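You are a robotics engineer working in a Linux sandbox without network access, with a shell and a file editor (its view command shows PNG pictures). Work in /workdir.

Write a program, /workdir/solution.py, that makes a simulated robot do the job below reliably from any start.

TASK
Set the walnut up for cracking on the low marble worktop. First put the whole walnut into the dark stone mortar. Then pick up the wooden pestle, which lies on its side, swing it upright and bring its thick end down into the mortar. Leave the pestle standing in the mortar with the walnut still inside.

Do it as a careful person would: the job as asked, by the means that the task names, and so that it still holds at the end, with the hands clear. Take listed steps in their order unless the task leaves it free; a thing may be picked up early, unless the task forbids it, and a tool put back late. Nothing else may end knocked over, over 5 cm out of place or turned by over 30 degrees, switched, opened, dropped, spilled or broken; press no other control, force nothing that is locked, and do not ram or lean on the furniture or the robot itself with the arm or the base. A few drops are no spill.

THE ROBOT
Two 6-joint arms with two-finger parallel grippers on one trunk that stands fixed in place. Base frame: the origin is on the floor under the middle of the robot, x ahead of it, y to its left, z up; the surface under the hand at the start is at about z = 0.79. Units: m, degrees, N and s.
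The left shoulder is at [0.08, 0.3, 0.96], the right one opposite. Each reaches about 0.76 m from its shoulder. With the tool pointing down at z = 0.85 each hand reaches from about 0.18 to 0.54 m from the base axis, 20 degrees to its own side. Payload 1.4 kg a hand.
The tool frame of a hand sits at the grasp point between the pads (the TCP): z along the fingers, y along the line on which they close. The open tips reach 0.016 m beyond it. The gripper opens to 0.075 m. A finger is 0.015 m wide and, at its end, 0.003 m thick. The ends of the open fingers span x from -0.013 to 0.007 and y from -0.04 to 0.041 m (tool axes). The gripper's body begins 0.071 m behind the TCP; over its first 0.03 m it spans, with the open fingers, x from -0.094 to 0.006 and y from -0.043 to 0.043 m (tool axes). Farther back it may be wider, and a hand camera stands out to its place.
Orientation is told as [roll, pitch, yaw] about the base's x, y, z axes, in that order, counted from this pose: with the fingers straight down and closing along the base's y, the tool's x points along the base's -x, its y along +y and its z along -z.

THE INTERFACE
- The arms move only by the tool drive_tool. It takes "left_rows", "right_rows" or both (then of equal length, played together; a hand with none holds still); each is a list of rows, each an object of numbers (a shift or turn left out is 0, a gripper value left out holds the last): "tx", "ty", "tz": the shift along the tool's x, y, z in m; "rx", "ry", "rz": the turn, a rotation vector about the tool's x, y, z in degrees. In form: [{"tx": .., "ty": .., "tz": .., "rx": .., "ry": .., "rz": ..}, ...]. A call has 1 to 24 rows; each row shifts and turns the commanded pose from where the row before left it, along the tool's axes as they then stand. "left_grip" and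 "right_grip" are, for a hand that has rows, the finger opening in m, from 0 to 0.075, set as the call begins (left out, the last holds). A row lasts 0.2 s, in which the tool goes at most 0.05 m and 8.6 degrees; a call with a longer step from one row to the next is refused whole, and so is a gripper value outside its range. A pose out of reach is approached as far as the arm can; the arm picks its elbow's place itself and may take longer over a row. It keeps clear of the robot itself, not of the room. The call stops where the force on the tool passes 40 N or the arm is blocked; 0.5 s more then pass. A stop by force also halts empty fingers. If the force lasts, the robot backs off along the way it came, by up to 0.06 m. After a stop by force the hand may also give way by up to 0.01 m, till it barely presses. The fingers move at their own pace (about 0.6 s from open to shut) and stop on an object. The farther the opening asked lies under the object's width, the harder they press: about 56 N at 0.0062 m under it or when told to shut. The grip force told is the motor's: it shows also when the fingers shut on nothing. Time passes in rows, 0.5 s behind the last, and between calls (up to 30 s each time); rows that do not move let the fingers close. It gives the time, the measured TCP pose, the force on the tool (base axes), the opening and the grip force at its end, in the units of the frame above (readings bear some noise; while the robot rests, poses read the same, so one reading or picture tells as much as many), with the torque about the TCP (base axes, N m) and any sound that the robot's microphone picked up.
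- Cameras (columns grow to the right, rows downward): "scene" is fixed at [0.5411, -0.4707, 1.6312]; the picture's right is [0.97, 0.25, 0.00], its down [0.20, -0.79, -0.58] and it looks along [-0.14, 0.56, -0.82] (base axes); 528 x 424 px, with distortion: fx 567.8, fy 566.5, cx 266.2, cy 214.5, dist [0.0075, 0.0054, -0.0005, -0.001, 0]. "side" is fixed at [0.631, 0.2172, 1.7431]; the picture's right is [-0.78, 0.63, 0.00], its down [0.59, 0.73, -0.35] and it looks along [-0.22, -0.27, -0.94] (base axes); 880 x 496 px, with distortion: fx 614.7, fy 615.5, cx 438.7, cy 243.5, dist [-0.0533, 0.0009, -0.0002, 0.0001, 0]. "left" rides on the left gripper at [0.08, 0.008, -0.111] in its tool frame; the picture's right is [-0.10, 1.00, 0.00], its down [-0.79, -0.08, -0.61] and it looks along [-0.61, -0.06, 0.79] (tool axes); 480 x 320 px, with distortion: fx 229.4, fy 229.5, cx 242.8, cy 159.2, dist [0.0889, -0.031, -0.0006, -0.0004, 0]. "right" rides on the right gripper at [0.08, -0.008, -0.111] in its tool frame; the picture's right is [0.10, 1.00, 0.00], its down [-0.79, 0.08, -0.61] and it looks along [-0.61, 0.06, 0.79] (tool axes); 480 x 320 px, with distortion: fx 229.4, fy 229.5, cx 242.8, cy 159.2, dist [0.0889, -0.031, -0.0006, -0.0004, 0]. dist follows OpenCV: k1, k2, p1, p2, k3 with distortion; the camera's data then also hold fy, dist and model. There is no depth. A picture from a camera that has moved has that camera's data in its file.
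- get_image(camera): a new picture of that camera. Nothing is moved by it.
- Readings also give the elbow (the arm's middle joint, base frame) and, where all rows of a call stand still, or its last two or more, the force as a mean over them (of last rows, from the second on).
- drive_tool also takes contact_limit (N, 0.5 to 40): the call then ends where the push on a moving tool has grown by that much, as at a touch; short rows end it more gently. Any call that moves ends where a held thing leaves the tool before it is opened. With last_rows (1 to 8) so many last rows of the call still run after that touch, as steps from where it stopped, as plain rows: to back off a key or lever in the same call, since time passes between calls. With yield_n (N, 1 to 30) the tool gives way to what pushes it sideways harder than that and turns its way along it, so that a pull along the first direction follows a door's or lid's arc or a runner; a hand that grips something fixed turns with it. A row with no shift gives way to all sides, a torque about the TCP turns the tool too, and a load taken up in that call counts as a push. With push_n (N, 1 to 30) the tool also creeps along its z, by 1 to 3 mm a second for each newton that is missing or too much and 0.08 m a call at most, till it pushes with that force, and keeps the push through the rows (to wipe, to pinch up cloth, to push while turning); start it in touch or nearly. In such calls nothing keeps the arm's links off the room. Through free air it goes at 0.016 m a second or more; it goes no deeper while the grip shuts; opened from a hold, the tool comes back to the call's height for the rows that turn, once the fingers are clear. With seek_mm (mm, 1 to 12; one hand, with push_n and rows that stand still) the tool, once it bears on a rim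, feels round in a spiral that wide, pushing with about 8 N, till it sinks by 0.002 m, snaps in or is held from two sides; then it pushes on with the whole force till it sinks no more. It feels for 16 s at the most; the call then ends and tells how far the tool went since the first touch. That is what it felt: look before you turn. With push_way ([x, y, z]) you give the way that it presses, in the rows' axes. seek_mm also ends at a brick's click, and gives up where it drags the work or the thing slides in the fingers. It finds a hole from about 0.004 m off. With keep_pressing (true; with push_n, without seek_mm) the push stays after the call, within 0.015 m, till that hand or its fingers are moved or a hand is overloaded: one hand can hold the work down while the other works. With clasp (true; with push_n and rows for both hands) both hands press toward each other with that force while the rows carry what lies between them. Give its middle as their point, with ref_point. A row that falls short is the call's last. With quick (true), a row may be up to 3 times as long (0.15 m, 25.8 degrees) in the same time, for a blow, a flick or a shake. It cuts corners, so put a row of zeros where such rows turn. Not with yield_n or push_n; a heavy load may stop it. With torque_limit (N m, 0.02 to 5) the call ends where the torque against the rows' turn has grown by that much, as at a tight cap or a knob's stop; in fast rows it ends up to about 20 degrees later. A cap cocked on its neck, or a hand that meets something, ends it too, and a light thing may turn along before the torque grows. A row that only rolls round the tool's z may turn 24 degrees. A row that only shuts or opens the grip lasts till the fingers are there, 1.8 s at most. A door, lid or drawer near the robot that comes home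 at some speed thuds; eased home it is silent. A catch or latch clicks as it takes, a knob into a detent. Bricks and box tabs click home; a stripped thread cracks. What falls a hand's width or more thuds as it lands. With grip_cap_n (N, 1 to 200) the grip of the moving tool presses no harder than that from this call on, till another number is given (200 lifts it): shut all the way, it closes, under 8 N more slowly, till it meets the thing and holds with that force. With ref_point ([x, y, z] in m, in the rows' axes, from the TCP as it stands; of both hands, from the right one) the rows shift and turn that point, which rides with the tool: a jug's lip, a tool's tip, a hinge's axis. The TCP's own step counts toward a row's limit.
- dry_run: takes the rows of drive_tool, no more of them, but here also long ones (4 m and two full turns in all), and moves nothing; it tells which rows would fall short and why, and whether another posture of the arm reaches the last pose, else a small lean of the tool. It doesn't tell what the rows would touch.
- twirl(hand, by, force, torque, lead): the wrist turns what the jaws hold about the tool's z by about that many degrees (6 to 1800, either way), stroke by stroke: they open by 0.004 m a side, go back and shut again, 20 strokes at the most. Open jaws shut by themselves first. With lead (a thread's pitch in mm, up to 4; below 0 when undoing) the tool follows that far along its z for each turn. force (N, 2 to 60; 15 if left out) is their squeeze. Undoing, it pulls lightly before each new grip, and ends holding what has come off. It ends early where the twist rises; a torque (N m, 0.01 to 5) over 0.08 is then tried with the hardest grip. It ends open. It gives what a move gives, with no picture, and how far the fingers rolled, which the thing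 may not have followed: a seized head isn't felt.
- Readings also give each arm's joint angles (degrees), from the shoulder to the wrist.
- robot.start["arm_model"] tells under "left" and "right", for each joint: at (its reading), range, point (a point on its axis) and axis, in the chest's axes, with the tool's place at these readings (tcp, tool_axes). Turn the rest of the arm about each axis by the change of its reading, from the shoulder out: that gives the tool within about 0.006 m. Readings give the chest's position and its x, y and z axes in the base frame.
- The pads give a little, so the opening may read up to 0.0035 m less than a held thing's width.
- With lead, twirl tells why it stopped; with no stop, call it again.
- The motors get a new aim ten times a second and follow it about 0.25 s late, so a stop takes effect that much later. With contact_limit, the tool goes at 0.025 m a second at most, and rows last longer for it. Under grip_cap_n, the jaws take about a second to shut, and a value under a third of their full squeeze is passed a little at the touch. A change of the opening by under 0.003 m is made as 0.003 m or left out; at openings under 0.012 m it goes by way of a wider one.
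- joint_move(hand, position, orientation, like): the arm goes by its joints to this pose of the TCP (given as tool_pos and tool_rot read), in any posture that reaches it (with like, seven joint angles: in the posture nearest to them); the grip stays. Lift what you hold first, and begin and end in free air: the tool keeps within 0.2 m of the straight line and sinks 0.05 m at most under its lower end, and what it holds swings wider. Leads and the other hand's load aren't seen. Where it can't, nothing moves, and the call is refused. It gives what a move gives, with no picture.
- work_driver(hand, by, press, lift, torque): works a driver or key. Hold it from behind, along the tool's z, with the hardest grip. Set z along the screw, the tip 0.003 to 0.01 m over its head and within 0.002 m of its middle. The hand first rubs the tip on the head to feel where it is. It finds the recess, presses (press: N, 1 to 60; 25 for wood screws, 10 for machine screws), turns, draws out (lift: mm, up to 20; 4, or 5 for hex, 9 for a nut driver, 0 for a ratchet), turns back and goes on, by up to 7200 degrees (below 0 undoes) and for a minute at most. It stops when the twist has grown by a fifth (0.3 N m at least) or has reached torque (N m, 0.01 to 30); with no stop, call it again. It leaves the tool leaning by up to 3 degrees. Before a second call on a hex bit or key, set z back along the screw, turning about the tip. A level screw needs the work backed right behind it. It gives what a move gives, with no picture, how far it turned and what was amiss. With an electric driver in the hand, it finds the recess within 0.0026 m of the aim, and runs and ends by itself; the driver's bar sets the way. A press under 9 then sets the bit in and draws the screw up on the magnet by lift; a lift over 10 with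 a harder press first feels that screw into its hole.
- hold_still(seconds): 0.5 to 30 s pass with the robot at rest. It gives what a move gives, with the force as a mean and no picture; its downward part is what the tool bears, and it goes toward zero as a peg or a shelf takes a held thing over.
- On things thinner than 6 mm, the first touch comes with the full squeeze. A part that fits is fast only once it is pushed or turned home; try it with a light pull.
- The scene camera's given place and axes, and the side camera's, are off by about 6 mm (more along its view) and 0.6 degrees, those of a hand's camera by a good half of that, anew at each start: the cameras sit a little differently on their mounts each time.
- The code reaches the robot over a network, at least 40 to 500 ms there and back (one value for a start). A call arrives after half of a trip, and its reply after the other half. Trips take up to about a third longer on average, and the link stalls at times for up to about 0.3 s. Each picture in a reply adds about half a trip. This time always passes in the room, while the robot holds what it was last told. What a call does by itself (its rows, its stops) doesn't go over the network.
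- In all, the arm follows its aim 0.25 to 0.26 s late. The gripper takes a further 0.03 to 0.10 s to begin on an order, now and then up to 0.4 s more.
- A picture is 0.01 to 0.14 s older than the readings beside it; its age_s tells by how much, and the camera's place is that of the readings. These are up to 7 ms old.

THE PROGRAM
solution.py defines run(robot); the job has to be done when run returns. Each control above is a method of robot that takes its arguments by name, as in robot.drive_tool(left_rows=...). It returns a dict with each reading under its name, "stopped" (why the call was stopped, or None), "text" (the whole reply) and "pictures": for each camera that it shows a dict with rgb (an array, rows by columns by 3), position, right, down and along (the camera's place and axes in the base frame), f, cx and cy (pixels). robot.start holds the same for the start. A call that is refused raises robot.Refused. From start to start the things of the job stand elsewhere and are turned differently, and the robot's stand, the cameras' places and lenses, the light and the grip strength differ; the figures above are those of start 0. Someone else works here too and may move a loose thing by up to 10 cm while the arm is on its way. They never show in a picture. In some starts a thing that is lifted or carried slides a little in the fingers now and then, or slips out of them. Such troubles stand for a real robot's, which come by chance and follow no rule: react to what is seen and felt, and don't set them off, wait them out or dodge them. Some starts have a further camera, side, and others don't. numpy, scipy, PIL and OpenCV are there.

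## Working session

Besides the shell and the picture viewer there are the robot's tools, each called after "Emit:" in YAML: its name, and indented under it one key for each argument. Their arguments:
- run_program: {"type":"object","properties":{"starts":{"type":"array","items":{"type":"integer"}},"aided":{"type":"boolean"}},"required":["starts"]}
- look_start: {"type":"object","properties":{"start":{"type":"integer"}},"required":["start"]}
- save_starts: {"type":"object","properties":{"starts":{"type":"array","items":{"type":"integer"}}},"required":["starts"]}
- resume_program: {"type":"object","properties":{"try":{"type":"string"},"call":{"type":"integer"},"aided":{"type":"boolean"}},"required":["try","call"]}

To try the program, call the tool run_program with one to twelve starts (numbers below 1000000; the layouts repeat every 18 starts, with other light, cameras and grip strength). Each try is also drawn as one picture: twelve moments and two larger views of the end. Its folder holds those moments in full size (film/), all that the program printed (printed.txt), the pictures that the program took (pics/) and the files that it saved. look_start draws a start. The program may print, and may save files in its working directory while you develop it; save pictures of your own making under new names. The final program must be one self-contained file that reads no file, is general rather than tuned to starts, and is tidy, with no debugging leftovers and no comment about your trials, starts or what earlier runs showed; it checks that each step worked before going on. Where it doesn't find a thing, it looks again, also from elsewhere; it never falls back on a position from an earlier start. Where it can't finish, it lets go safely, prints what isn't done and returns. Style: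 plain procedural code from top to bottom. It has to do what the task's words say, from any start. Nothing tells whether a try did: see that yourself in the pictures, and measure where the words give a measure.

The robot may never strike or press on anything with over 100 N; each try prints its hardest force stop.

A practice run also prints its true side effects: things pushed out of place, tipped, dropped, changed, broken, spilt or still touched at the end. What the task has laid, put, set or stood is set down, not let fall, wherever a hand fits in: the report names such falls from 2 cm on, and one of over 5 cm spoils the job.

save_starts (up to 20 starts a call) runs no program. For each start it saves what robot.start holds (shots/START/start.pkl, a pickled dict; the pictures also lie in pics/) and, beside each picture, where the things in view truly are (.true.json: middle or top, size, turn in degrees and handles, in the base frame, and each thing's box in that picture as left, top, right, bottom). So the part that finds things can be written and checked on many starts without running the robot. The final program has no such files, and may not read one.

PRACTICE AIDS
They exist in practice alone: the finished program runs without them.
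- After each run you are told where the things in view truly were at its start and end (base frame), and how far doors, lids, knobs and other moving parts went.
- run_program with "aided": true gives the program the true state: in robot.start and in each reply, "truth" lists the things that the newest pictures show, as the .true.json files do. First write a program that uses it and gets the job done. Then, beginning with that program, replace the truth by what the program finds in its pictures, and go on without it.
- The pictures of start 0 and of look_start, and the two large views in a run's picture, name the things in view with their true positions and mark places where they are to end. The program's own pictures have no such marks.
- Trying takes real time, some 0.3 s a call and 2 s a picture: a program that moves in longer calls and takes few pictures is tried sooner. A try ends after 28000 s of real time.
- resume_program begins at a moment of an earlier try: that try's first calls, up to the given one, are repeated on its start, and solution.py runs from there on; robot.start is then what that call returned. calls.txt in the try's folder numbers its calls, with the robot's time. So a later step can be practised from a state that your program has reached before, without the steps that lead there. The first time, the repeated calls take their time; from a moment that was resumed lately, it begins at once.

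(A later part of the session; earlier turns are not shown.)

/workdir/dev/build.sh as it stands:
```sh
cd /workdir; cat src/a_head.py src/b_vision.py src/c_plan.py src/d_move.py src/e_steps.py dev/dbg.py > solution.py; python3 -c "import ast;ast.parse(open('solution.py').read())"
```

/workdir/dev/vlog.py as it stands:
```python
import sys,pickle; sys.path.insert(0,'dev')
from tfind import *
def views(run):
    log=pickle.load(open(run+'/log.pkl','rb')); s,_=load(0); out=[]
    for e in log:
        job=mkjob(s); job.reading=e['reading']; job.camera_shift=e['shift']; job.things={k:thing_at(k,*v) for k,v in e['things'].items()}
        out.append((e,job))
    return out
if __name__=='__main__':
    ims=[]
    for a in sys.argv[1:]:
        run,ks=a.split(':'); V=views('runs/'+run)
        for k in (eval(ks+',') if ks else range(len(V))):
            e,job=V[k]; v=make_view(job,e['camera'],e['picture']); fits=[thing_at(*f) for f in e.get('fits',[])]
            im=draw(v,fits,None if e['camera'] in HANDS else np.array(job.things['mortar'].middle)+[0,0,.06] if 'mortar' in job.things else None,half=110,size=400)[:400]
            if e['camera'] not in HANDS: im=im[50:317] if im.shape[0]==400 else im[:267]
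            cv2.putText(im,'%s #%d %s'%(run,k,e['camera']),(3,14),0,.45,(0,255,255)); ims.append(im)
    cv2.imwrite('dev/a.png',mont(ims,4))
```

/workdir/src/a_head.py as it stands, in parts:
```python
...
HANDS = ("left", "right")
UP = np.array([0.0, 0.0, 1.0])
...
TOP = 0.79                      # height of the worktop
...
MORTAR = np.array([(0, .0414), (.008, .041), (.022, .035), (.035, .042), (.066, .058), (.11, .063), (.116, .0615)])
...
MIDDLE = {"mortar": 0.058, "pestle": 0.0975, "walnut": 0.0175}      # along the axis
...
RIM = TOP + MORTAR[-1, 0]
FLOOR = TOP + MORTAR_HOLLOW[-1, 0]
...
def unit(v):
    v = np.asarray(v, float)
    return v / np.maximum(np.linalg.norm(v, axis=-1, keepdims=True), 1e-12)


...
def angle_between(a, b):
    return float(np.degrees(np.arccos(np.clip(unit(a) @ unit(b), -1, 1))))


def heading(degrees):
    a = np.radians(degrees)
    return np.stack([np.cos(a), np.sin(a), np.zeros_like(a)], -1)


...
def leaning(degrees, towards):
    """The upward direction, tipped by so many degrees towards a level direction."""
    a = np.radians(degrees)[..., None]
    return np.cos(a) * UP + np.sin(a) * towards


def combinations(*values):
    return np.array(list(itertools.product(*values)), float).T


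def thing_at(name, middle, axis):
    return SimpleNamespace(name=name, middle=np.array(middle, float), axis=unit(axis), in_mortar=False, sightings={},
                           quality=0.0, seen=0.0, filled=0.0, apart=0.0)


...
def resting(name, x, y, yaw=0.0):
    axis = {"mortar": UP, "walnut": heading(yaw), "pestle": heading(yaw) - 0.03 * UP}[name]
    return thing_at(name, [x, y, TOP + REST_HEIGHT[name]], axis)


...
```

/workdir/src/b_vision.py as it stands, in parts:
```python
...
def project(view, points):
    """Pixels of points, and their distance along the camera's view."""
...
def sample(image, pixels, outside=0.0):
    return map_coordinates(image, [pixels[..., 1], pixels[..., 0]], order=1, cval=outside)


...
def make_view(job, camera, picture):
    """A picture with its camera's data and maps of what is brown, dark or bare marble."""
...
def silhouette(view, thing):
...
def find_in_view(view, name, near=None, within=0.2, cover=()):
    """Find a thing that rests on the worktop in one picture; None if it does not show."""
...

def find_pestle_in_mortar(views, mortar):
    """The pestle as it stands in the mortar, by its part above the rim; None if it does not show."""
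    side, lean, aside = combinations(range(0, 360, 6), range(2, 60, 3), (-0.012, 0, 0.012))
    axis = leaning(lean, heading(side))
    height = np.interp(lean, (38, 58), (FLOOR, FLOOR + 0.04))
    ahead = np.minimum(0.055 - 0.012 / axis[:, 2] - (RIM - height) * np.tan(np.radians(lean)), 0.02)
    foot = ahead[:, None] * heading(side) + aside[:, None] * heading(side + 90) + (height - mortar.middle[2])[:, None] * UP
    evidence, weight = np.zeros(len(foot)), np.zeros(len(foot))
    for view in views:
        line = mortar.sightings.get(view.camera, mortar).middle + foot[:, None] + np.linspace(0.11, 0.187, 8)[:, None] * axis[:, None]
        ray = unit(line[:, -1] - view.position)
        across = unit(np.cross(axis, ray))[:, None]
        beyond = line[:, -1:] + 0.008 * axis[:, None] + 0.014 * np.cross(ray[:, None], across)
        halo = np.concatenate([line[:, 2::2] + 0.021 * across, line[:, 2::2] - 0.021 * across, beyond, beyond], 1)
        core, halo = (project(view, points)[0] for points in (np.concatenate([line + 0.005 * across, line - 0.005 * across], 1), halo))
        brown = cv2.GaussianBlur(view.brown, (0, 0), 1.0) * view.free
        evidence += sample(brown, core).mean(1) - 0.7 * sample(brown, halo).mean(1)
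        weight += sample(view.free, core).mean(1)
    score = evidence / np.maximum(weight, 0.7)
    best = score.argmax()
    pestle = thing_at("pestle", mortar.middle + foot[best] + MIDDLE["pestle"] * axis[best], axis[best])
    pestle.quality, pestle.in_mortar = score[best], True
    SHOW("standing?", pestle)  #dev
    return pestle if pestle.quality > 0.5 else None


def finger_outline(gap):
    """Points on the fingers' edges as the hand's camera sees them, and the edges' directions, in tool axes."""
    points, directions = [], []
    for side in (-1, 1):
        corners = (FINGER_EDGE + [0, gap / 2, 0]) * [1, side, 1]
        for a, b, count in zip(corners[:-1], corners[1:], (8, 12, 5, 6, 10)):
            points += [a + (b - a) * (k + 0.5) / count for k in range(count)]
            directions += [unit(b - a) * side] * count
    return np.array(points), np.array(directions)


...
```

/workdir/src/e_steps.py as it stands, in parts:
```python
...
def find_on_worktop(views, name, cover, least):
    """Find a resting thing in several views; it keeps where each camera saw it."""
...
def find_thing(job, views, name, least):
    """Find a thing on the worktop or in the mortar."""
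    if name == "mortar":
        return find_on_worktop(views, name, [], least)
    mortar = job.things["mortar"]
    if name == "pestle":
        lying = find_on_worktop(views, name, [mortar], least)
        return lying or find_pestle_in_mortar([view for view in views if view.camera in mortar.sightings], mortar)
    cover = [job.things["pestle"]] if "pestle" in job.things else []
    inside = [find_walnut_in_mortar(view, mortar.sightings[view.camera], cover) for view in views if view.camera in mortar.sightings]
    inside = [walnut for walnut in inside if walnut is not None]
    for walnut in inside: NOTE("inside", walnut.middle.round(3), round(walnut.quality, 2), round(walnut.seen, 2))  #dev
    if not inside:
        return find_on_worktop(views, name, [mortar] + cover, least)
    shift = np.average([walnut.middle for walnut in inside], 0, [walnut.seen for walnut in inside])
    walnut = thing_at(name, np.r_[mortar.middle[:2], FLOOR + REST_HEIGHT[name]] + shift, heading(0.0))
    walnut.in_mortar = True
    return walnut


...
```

View /workdir/runs/009_start1/film.png

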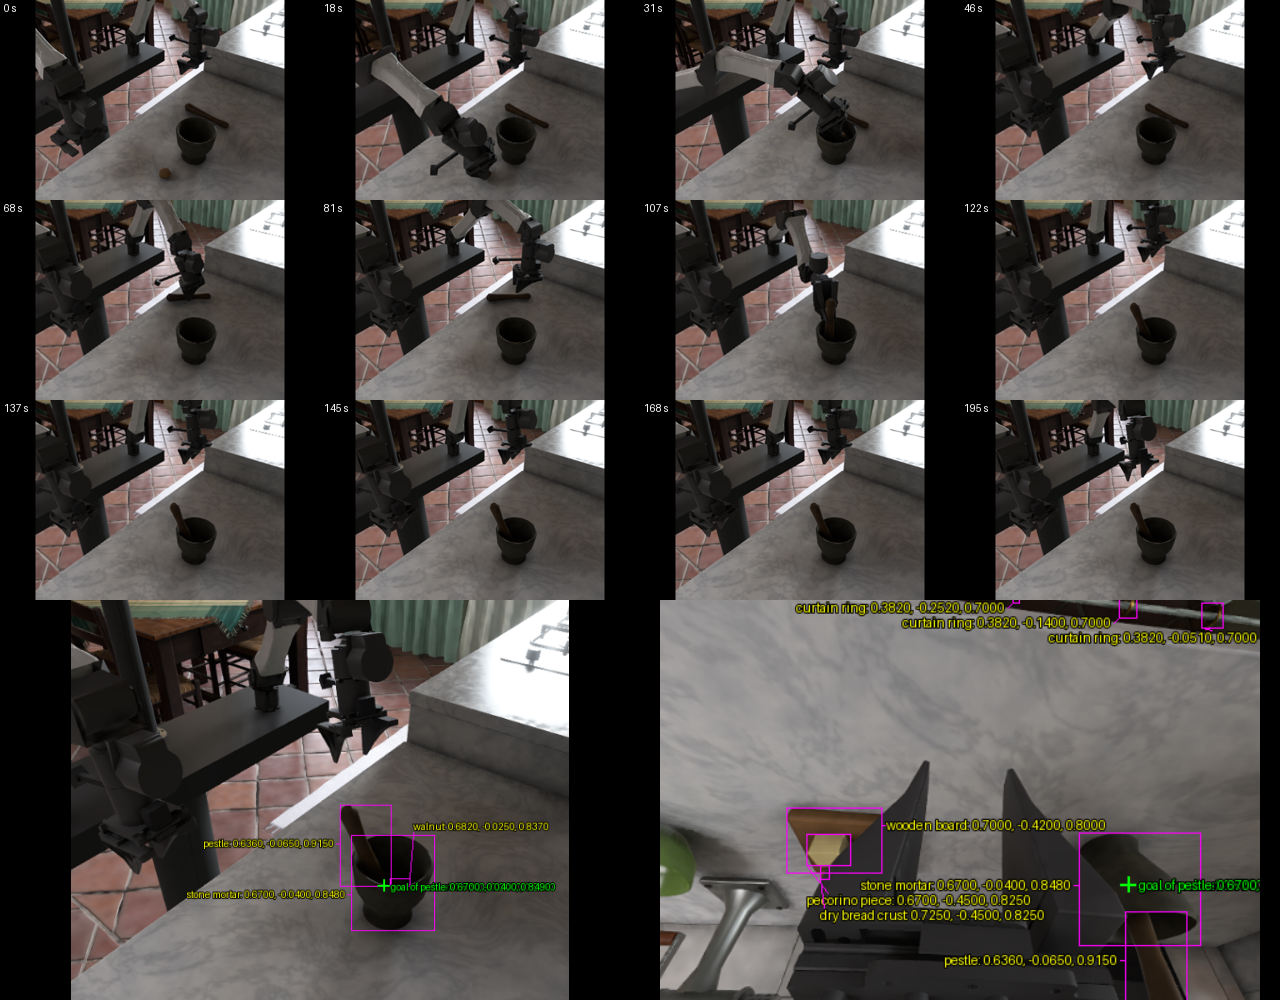

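```bash
cd /workdir && python3 - <<'E'
b=open('src/b_vision.py').read()
old=b[b.index('def find_pestle_in_mortar('):b.index('def finger_outline(')]
new='''def poses_in_mortar():
    """Ways in which the pestle can rest in the mortar or across its rim: its thick end, from the floor's middle, and its axis."""
    side, lean, aside = combinations(range(0, 360, 6), range(2, 60, 3), (-0.012, 0, 0.012))
    height = np.interp(lean, (38, 58), (0, 0.04))
    ahead = np.minimum(0.055 - 0.012 / np.cos(np.radians(lean)) - (RIM - FLOOR - height) * np.tan(np.radians(lean)), 0.02)
    across = combinations(range(0, 360, 10), [90], np.arange(-0.04, 0.041, 0.01), [RIM - FLOOR + 0.014], np.arange(-0.13, -0.04, 0.015))
    side, lean, aside, height, ahead = np.c_[[side, lean, aside, height, ahead], across]
    return ahead[:, None] * heading(side) + aside[:, None] * heading(side + 90) + height[:, None] * UP, leaning(lean, heading(side))


def find_pestle_in_mortar(views, mortar):
    """The pestle as it rests in or on the mortar; None if it does not show there."""
    foot, axis = poses_in_mortar()
    foot = foot + (FLOOR - TOP - MIDDLE["mortar"]) * UP
    line = foot[:, None] + np.linspace(0.02, 0.187, 14)[:, None] * axis[:, None]
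    evidence, weight = np.zeros((2, 2, len(foot)))
    for view in views:
        seen = mortar.sightings[view.camera]
        ray = unit(seen.middle - view.position)
        below_rim = np.maximum(MORTAR[-1, 0] - MIDDLE["mortar"] - line[..., 2:], 0)
        shows = (below_rim[..., 0] == 0) | (np.linalg.norm((line + below_rim * ray / ray[2])[..., :2], axis=-1) < 0.05)
        across = unit(np.cross(axis, ray))[:, None]
        beyond = line[:, -1:] + 0.008 * axis[:, None] + 0.014 * np.cross(ray, across)
        halo = np.concatenate([line[:, -5::2] + 0.021 * across, line[:, -5::2] - 0.021 * across, beyond, beyond], 1)
        middle, left, right, halo = (project(view, seen.middle + points)[0] for points in (line, line + 0.006 * across, line - 0.006 * across, halo))
        brown = cv2.GaussianBlur(view.brown, (0, 0), 1.0)
        match = (sample(brown, left) + sample(brown, right)) / 2 - 0.6 * sample(brown, halo).mean(1, keepdims=True)
        shows = shows * sample(view.free, middle)
        for part, counted in enumerate((shows, shows * sample(silhouette(view, seen).astype(np.float32), middle))):
            evidence[part] += (match * counted).sum(1)
            weight[part] += counted.sum(1)
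    score = evidence / np.maximum(weight, [[6], [2]])
    best = (score[0] + 0.3 * score[1]).argmax()
    pestle = thing_at("pestle", mortar.middle + foot[best] + MIDDLE["pestle"] * axis[best], axis[best])
    pestle.quality, pestle.in_mortar = score[:, best].min(), True
    SHOW("standing? %s" % score[:, best].round(2), pestle)  #dev
    return pestle if pestle.quality > 0.55 else None


'''
b=b.replace(old,new); open('src/b_vision.py','w').write(b)
e=open('src/e_steps.py').read()
e=e.replace('''        lying = find_on_worktop(views, name, [mortar], least)
        return lying or find_pestle_in_mortar([view for view in views if view.camera in mortar.sightings], mortar)
''','''        standing = find_pestle_in_mortar([view for view in views if view.camera in mortar.sightings], mortar)
        return standing or find_on_worktop(views, name, [mortar], least)
''')
open('src/e_steps.py','w').write(e)
E
cat > dev/t8.py <<'E'
import sys,glob; sys.path.insert(0,'dev')
from vlog import *
def SHOW(l,f): global LAST; LAST=(l,f)
# every fixed view of given runs in which both hands are parked: standing test, one camera at a time
for run in sys.argv[1:]:
    V=views('runs/'+run); done=set()
    for k,(e,job) in enumerate(V):
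        T=e['truth']; 
        if e['camera'] in HANDS or 'pestle' not in T: continue
        if max(abs(abs(e['reading'][h+'_tool_pos'][1])-.3) for h in HANDS)>.03: continue
        key=(e['camera'],tuple(T['pestle']['centre']),tuple(T['walnut']['centre']) if 'walnut' in T else 0)
        if key in done: continue
        done.add(key)
        v=make_view(job,e['camera'],e['picture']); m=find_in_view(v,'mortar',T['stone mortar']['centre'],.05)
        if m is None: print(run,k,'no mortar'); continue
        M=resting('mortar',*m.middle[:2]); M.sightings={v.camera:m}; t0=time.time()
        import tfind; tfind.SHOW=SHOW
        find_pestle_in_mortar([v],M); l,f=LAST
        print(run,k,e['camera'],'true tilt',T['pestle']['tilt'],l,'tilt %.0f'%angle_between(f.axis,UP),'rel err',((f.middle-M.middle-np.array(T['pestle']['centre'])+T['stone mortar']['centre'])*1e3).round(),'%.1fs'%(time.time()-t0))
E
python3 dev/t8.py 009_start0 009_start1 009_start2; sh dev/build.sh
```

```text
009_start0 0 scene true tilt 92 standing? [0.63 0.63] tilt 32 rel err [ -77. -185.   96.] 0.0s
009_start0 1 side true tilt 92 standing? [0.38 0.38] tilt 8 rel err [ -61. -119.  110.] 0.0s
009_start0 18 scene true tilt 92 standing? [0.99 0.99] tilt 32 rel err [ -73. -184.   96.] 0.0s
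009_start0 19 side true tilt 92 standing? [0.83 0.83] tilt 5 rel err [ -67. -121.  111.] 0.0s
009_start0 41 scene true tilt 18 standing? [0.98 0.98] tilt 32 rel err [-48. -49. -12.] 0.0s
009_start0 42 side true tilt 18 standing? [0.95 0.95] tilt 14 rel err [3. 0. 0.] 0.0s
009_start1 0 scene true tilt 92 standing? [0.37 0.03] tilt 90 rel err [  44. -138.  113.] 0.0s
009_start1 1 side true tilt 92 standing? [0.35 0.34] tilt 90 rel err [  50. -229.  113.] 0.0s
009_start1 18 scene true tilt 92 standing? [0.37 0.37] tilt 44 rel err [  95. -217.   96.] 0.0s
009_start1 19 side true tilt 92 standing? [0.63 0.63] tilt 11 rel err [  31. -181.  109.] 0.0s
009_start1 40 scene true tilt 19 standing? [0.89 0.89] tilt 20 rel err [-5.  3. -3.] 0.0s
009_start1 41 side true tilt 19 standing? [0.92 0.98] tilt 17 rel err [  5. -11.  -1.] 0.0s
009_start2 0 scene true tilt 92 standing? [0.28 0.21] tilt 90 rel err [-122. -150.  113.] 0.0s
009_start2 1 side true tilt 92 standing? [0.52 0.52] tilt 8 rel err [-143. -192.  110.] 0.0s
009_start2 17 scene true tilt 92 standing? [0.54 0.54] tilt 47 rel err [ -90. -161.   98.] 0.0s
009_start2 18 side true tilt 92 standing? [0.72 0.72] tilt 5 rel err [-138. -201.  111.] 0.0s
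009_start2 40 scene true tilt 19 standing? [0.99 0.99] tilt 44 rel err [-18.   6. -12.] 0.0s
009_start2 41 side true tilt 19 standing? [0.99 1.  ] tilt 14 rel err [3. 2. 0.] 0.0s
```

```bash
cd /workdir && ls && wc -l src/*.py dev/dbg.py && cat src/a_head.py
```

```text
dev
pics
runs
shots
solution.py
src
src_v1
start0
  238 src/a_head.py
  361 src/b_vision.py
  210 src/c_plan.py
  101 src/d_move.py
  376 src/e_steps.py
   38 dev/dbg.py
 1324 total
"""Put the walnut into the mortar, then stand the pestle in it, thick end down.

Things are found by their colour and outline, first in the fixed cameras and then
closely in the camera of the working hand.  Hand poses are chosen by searching for
reach and clearance.  Lengths are in m, angles in degrees, forces in N.
"""
import itertools
from types import SimpleNamespace

import cv2
import numpy as np
from scipy.ndimage import map_coordinates
from scipy.spatial import cKDTree
from scipy.spatial.transform import Rotation

HANDS = ("left", "right")
UP = np.array([0.0, 0.0, 1.0])
TOOL_DOWN = np.diag([-1.0, 1.0, -1.0])
TOP = 0.79                      # height of the worktop
OPEN = 0.075                    # widest finger opening

# Round things as (place along the axis, radius), the pestle from its thick end.
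MORTAR = np.array([(0, .0414), (.008, .041), (.022, .035), (.035, .042), (.066, .058), (.11, .063), (.116, .0615)])
MORTAR_HOLLOW = np.array([(.116, .055), (.07, .050), (.045, .036), (.0305, .026), (.0305, 0)])
PESTLE = np.array([(0, .008), (.013, .018), (.045, .0145), (.128, .010), (.183, .0128), (.195, .006)])
WALNUT = np.array([(.0175 * (1 - np.cos(a)), .0153 * np.sin(a)) for a in np.linspace(0.15, np.pi - 0.15, 11)])
PROFILES = {"mortar": MORTAR, "pestle": PESTLE, "walnut": WALNUT}
MIDDLE = {"mortar": 0.058, "pestle": 0.0975, "walnut": 0.0175}      # along the axis
REST_HEIGHT = {"mortar": 0.058, "pestle": 0.0165, "walnut": 0.0155}  # of the middle
# Corners of a finger's outline in its camera, from the outer side round the tip, off the pad's face.
FINGER_EDGE = np.array([(.006, .0218, -.045), (.004, .0088, -.0083), (.0064, .0027, .0146), (.0064, 0, .0146),
                        (-.0036, 0, .0146), (-.0325, 0, -.016)])
RIM = TOP + MORTAR[-1, 0]
FLOOR = TOP + MORTAR_HOLLOW[-1, 0]
WAIST = 0.128                   # the pestle's thinnest place

PAD = np.array([-0.001, 0.0, 0.006])            # between the pads, in tool axes
OPENING = {"walnut": 0.065, "pestle": 0.06}
GRIP = 30
# The pestle's way into the mortar: how far its foot is off the middle, how high over the floor, and its lean.
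OVER, ENTERED, AT_WALL, DOWN, LEANED = (0.018, 0.115, 0), (0.02, 0.07, 0), (0.028, 0.04, 0), (0.017, 0, 0), (0.017, 0, 17)


class Trouble(Exception):
    """A step did not work."""


# ---------------------------------------------------------------- geometry

def unit(v):
    v = np.asarray(v, float)
    return v / np.maximum(np.linalg.norm(v, axis=-1, keepdims=True), 1e-12)


def turn(axis, degrees):
    return Rotation.from_rotvec(unit(axis) * np.radians(degrees)).as_matrix()


def angle_between(a, b):
    return float(np.degrees(np.arccos(np.clip(unit(a) @ unit(b), -1, 1))))


def heading(degrees):
    a = np.radians(degrees)
    return np.stack([np.cos(a), np.sin(a), np.zeros_like(a)], -1)


def aim(azimuth, pitch, roll=0.0):
    """Tool axes with the fingers raised by pitch from straight down towards azimuth."""
    angles = np.stack(np.broadcast_arrays(azimuth, np.negative(pitch), roll), -1)
    return Rotation.from_euler("ZYZ", angles, degrees=True).as_matrix() @ TOOL_DOWN


def leaning(degrees, towards):
    """The upward direction, tipped by so many degrees towards a level direction."""
    a = np.radians(degrees)[..., None]
    return np.cos(a) * UP + np.sin(a) * towards


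def combinations(*values):
    return np.array(list(itertools.product(*values)), float).T


def thing_at(name, middle, axis):
    return SimpleNamespace(name=name, middle=np.array(middle, float), axis=unit(axis), in_mortar=False, sightings={},
                           quality=0.0, seen=0.0, filled=0.0, apart=0.0)


def in_tool(thing, pos, axes):
    return thing_at(thing.name, axes.T @ (thing.middle - pos), axes.T @ thing.axis)


def in_room(load, pos, axes):
    return thing_at(load.name, pos + axes @ load.middle, axes @ load.axis)


def resting(name, x, y, yaw=0.0):
    axis = {"mortar": UP, "walnut": heading(yaw), "pestle": heading(yaw) - 0.03 * UP}[name]
    return thing_at(name, [x, y, TOP + REST_HEIGHT[name]], axis)


def along_axis(thing, place):
    """The point of a thing's axis at this place of its profile."""
    return thing.middle + np.multiply.outer(np.asarray(place) - MIDDLE[thing.name], thing.axis)


def surface_rings(thing, count=48):
    profile = PROFILES[thing.name]
    place = np.unique(np.r_[profile[:, 0], np.arange(profile[0, 0], profile[-1, 0], 0.006)])
    radius = np.interp(place, *profile.T)
    u = unit(np.cross(thing.axis, np.eye(3)[np.abs(thing.axis).argmin()]))
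    a = np.linspace(0, 2 * np.pi, count, endpoint=False)[:, None]
    circle = np.cos(a) * u + np.sin(a) * np.cross(thing.axis, u)
    return along_axis(thing, place)[:, None] + radius[:, None, None] * circle


# ---------------------------------------------------------------- the arms

def arm_geometry(start, hand):
    """Link lengths and joint ranges, from the robot's own description of the arm."""
    model = start["arm_model"][hand]
    point, tcp = np.array(model["point"]), np.array(model["tcp"])
    axes = np.array(model["tool_axes"]).T
    roll_axis, swing_axis = np.array(model["axis"][6]), np.array(model["axis"][5])
    wrist = point[5] + swing_axis * ((point[6] - point[5]) @ swing_axis)
    wrist_in_tool = axes.T @ (point[6] + roll_axis * ((wrist - point[6]) @ roll_axis) - tcp)
    upper, fore = point[3] - point[1], point[4] - point[3]
    crook = model["at"][3] - angle_between(upper, fore)
    ranges = np.array(model["range"])[[1, 3, 4, 5, 6]] - np.array([0, 0, 0, 90, 0])[:, None]
    return SimpleNamespace(
        base=np.array(start["chest position"]) + [point[0, 0], point[0, 1], point[1, 2]],
        offset=np.linalg.norm((point[1] - point[0])[:2]), upper=np.linalg.norm(upper), fore=np.linalg.norm(fore),
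        link=np.linalg.norm(wrist - point[4]), wrist=wrist_in_tool, crook=crook, ranges=ranges)


def inverse(arm, pos, axes):
    """Joint angles for tool poses, and how many degrees they stay inside the arm's limits."""
    wrist = pos + axes @ arm.wrist - arm.base
    azimuth = np.degrees(np.arctan2(wrist[..., 1], wrist[..., 0]))
    out, side = heading(azimuth), heading(azimuth + 90)
    x, y, z = axes[..., 0], axes[..., 1], axes[..., 2]
    pitch = np.arctan2((z * out).sum(-1), -z[..., 2])
    swing = np.degrees(np.arcsin(np.clip((z * side).sum(-1), -1, 1)))
    back = -np.cos(pitch)[..., None] * out - np.sin(pitch)[..., None] * UP
    roll = np.degrees(np.arctan2(-(back * y).sum(-1), (back * x).sum(-1)))
    far = np.hypot(wrist[..., 0], wrist[..., 1]) - arm.offset - arm.link * np.sin(pitch)
    high = wrist[..., 2] + arm.link * np.cos(pitch)
    span = np.hypot(far, high)
    bend = np.arccos(np.clip((span ** 2 - arm.upper ** 2 - arm.fore ** 2) / (2 * arm.upper * arm.fore), -1, 1))
    shoulder = np.degrees(np.arctan2(far, high) - np.arctan2(arm.fore * np.sin(bend), arm.upper + arm.fore * np.cos(bend)))
    elbow = np.degrees(bend) + arm.crook
    joints = np.stack([azimuth, shoulder, elbow, 180 - np.degrees(pitch) - shoulder - elbow, swing, roll], -1)
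    spare = np.minimum(joints[..., 1:] - arm.ranges[:, 0], arm.ranges[:, 1] - joints[..., 1:]).min(-1)
    return joints, np.minimum(spare, 1000 * (arm.upper + arm.fore - span))   # 1 mm of stretch counts as a degree


def forward(arm, joints):
    """Tool poses for joint angles, and balls (middle, radius) that cover the arm's links."""
    azimuth, shoulder, elbow, flex, swing, roll = np.moveaxis(joints, -1, 0)
    out = heading(azimuth)
    a = arm.base + arm.offset * out
    b = a + arm.upper * leaning(shoulder, out)
    c = b + arm.fore * leaning(shoulder + elbow - arm.crook, out)
    total = shoulder + elbow + flex
    wrist = c + arm.link * leaning(total, out)
    angles = np.stack([azimuth, total - 180, swing, -roll], -1).reshape(-1, 4)
    axes = (Rotation.from_euler("ZYX", angles[:, :3], degrees=True)
            * Rotation.from_euler("Z", angles[:, 3:], degrees=True)).as_matrix() @ TOOL_DOWN
    axes = axes.reshape(joints.shape[:-1] + (3, 3))
    middles = [a + (b - a) * k / 5 for k in range(5)] + [b + (c - b) * k / 5 for k in range(6)]
    middles += [wrist, wrist + 0.05 * leaning(total - 90, out) - 0.02 * leaning(total, out)]
    return wrist - axes @ arm.wrist, axes, np.stack(middles, -2), np.full(len(middles), 0.045)


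def finger_section(z, gap, side):
    """The four corners of a finger's cross-section at this place of the tool's z."""
    back = np.interp(z, [-.057, -.045, -.016, .016], [-.094, -.066, -.034, -.005])
    thick = np.interp(z, [-.057, -.045, -.008, .016], [.029, .022, .009, .003])
    return [(x, side * (gap / 2 + y), z) for x in (back, 0.007) for y in (0, thick)]


def hand_balls(hand, gap):
    """Points of the fingers and balls that cover the gripper and its camera, in tool axes."""
    points = []
    for z, side in itertools.product(np.r_[np.linspace(0.016, -0.057, 11), -0.071], (-1, 1)):
        _, back, _, front = np.array(finger_section(z, gap, side))
        points += [(*p, 0.0) for p in (back, (back + front) / 2, front)]
    points += [(x, y, -0.08, 0.012) for x in (-0.084, -0.044, -0.004) for y in (-0.036, 0, 0.036)]
    points += [(-0.044, 0, z, 0.032) for z in (-0.105, -0.135)]
    side = 0.008 if hand == "left" else -0.008
    points += [(x, side, -0.114, 0.008) for x in np.arange(-0.01, 0.07, 0.015)] + [(0.086, side, -0.118, 0.019)]
    points = np.array(points)
    return points[:, :3], points[:, 3]


def mortar_field():
    """Signed distance to the mortar's wall on a millimetre grid of height and radius."""
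    solid = np.zeros((400, 300), np.uint8)
    outline = np.vstack([[(0, 0)], MORTAR, MORTAR_HOLLOW])
    cv2.fillPoly(solid, [np.round(outline[:, ::-1] * 1000).astype(np.int32)], 1)
    outside = cv2.distanceTransform(1 - solid, cv2.DIST_L2, cv2.DIST_MASK_PRECISE)
    inside = cv2.distanceTransform(solid, cv2.DIST_L2, cv2.DIST_MASK_PRECISE)
    return (outside - inside) / 1000


MORTAR_FIELD = mortar_field()


def mortar_distance(mortar, points):
    radius = np.linalg.norm(points[..., :2] - mortar.middle[:2], axis=-1)
    row = np.clip(np.rint((points[..., 2] - TOP) * 1000), 0, 399).astype(int)
    return MORTAR_FIELD[row, np.clip(np.rint(radius * 1000), 0, 299).astype(int)]


def pestle_distance(pestle, points):
    place = np.clip((points - pestle.middle) @ pestle.axis + MIDDLE["pestle"], 0.01, 0.185)
    return np.linalg.norm(points - along_axis(pestle, place), axis=-1) - np.interp(place, *PESTLE.T)


def tool_pose(job, hand):
    rotation = Rotation.from_euler("xyz", job.reading[hand + "_tool_rot"], degrees=True)
    return np.array(job.reading[hand + "_tool_pos"], float), rotation.as_matrix() @ TOOL_DOWN


def other(hand):
    return HANDS[hand == "left"]


def finger_gap(job, hand):
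    return job.reading[hand + "_finger_gap"]


def robot_balls(job, hand):
    """Balls that cover one arm and its hand as they stand now."""
    pos, axes = tool_pose(job, hand)
    _, _, links, link_radii = forward(job.arms[hand], inverse(job.arms[hand], pos, axes)[0])
    points, radii = hand_balls(hand, finger_gap(job, hand))
    return np.vstack([links, pos + points @ axes.T]), np.r_[link_radii, radii]
```

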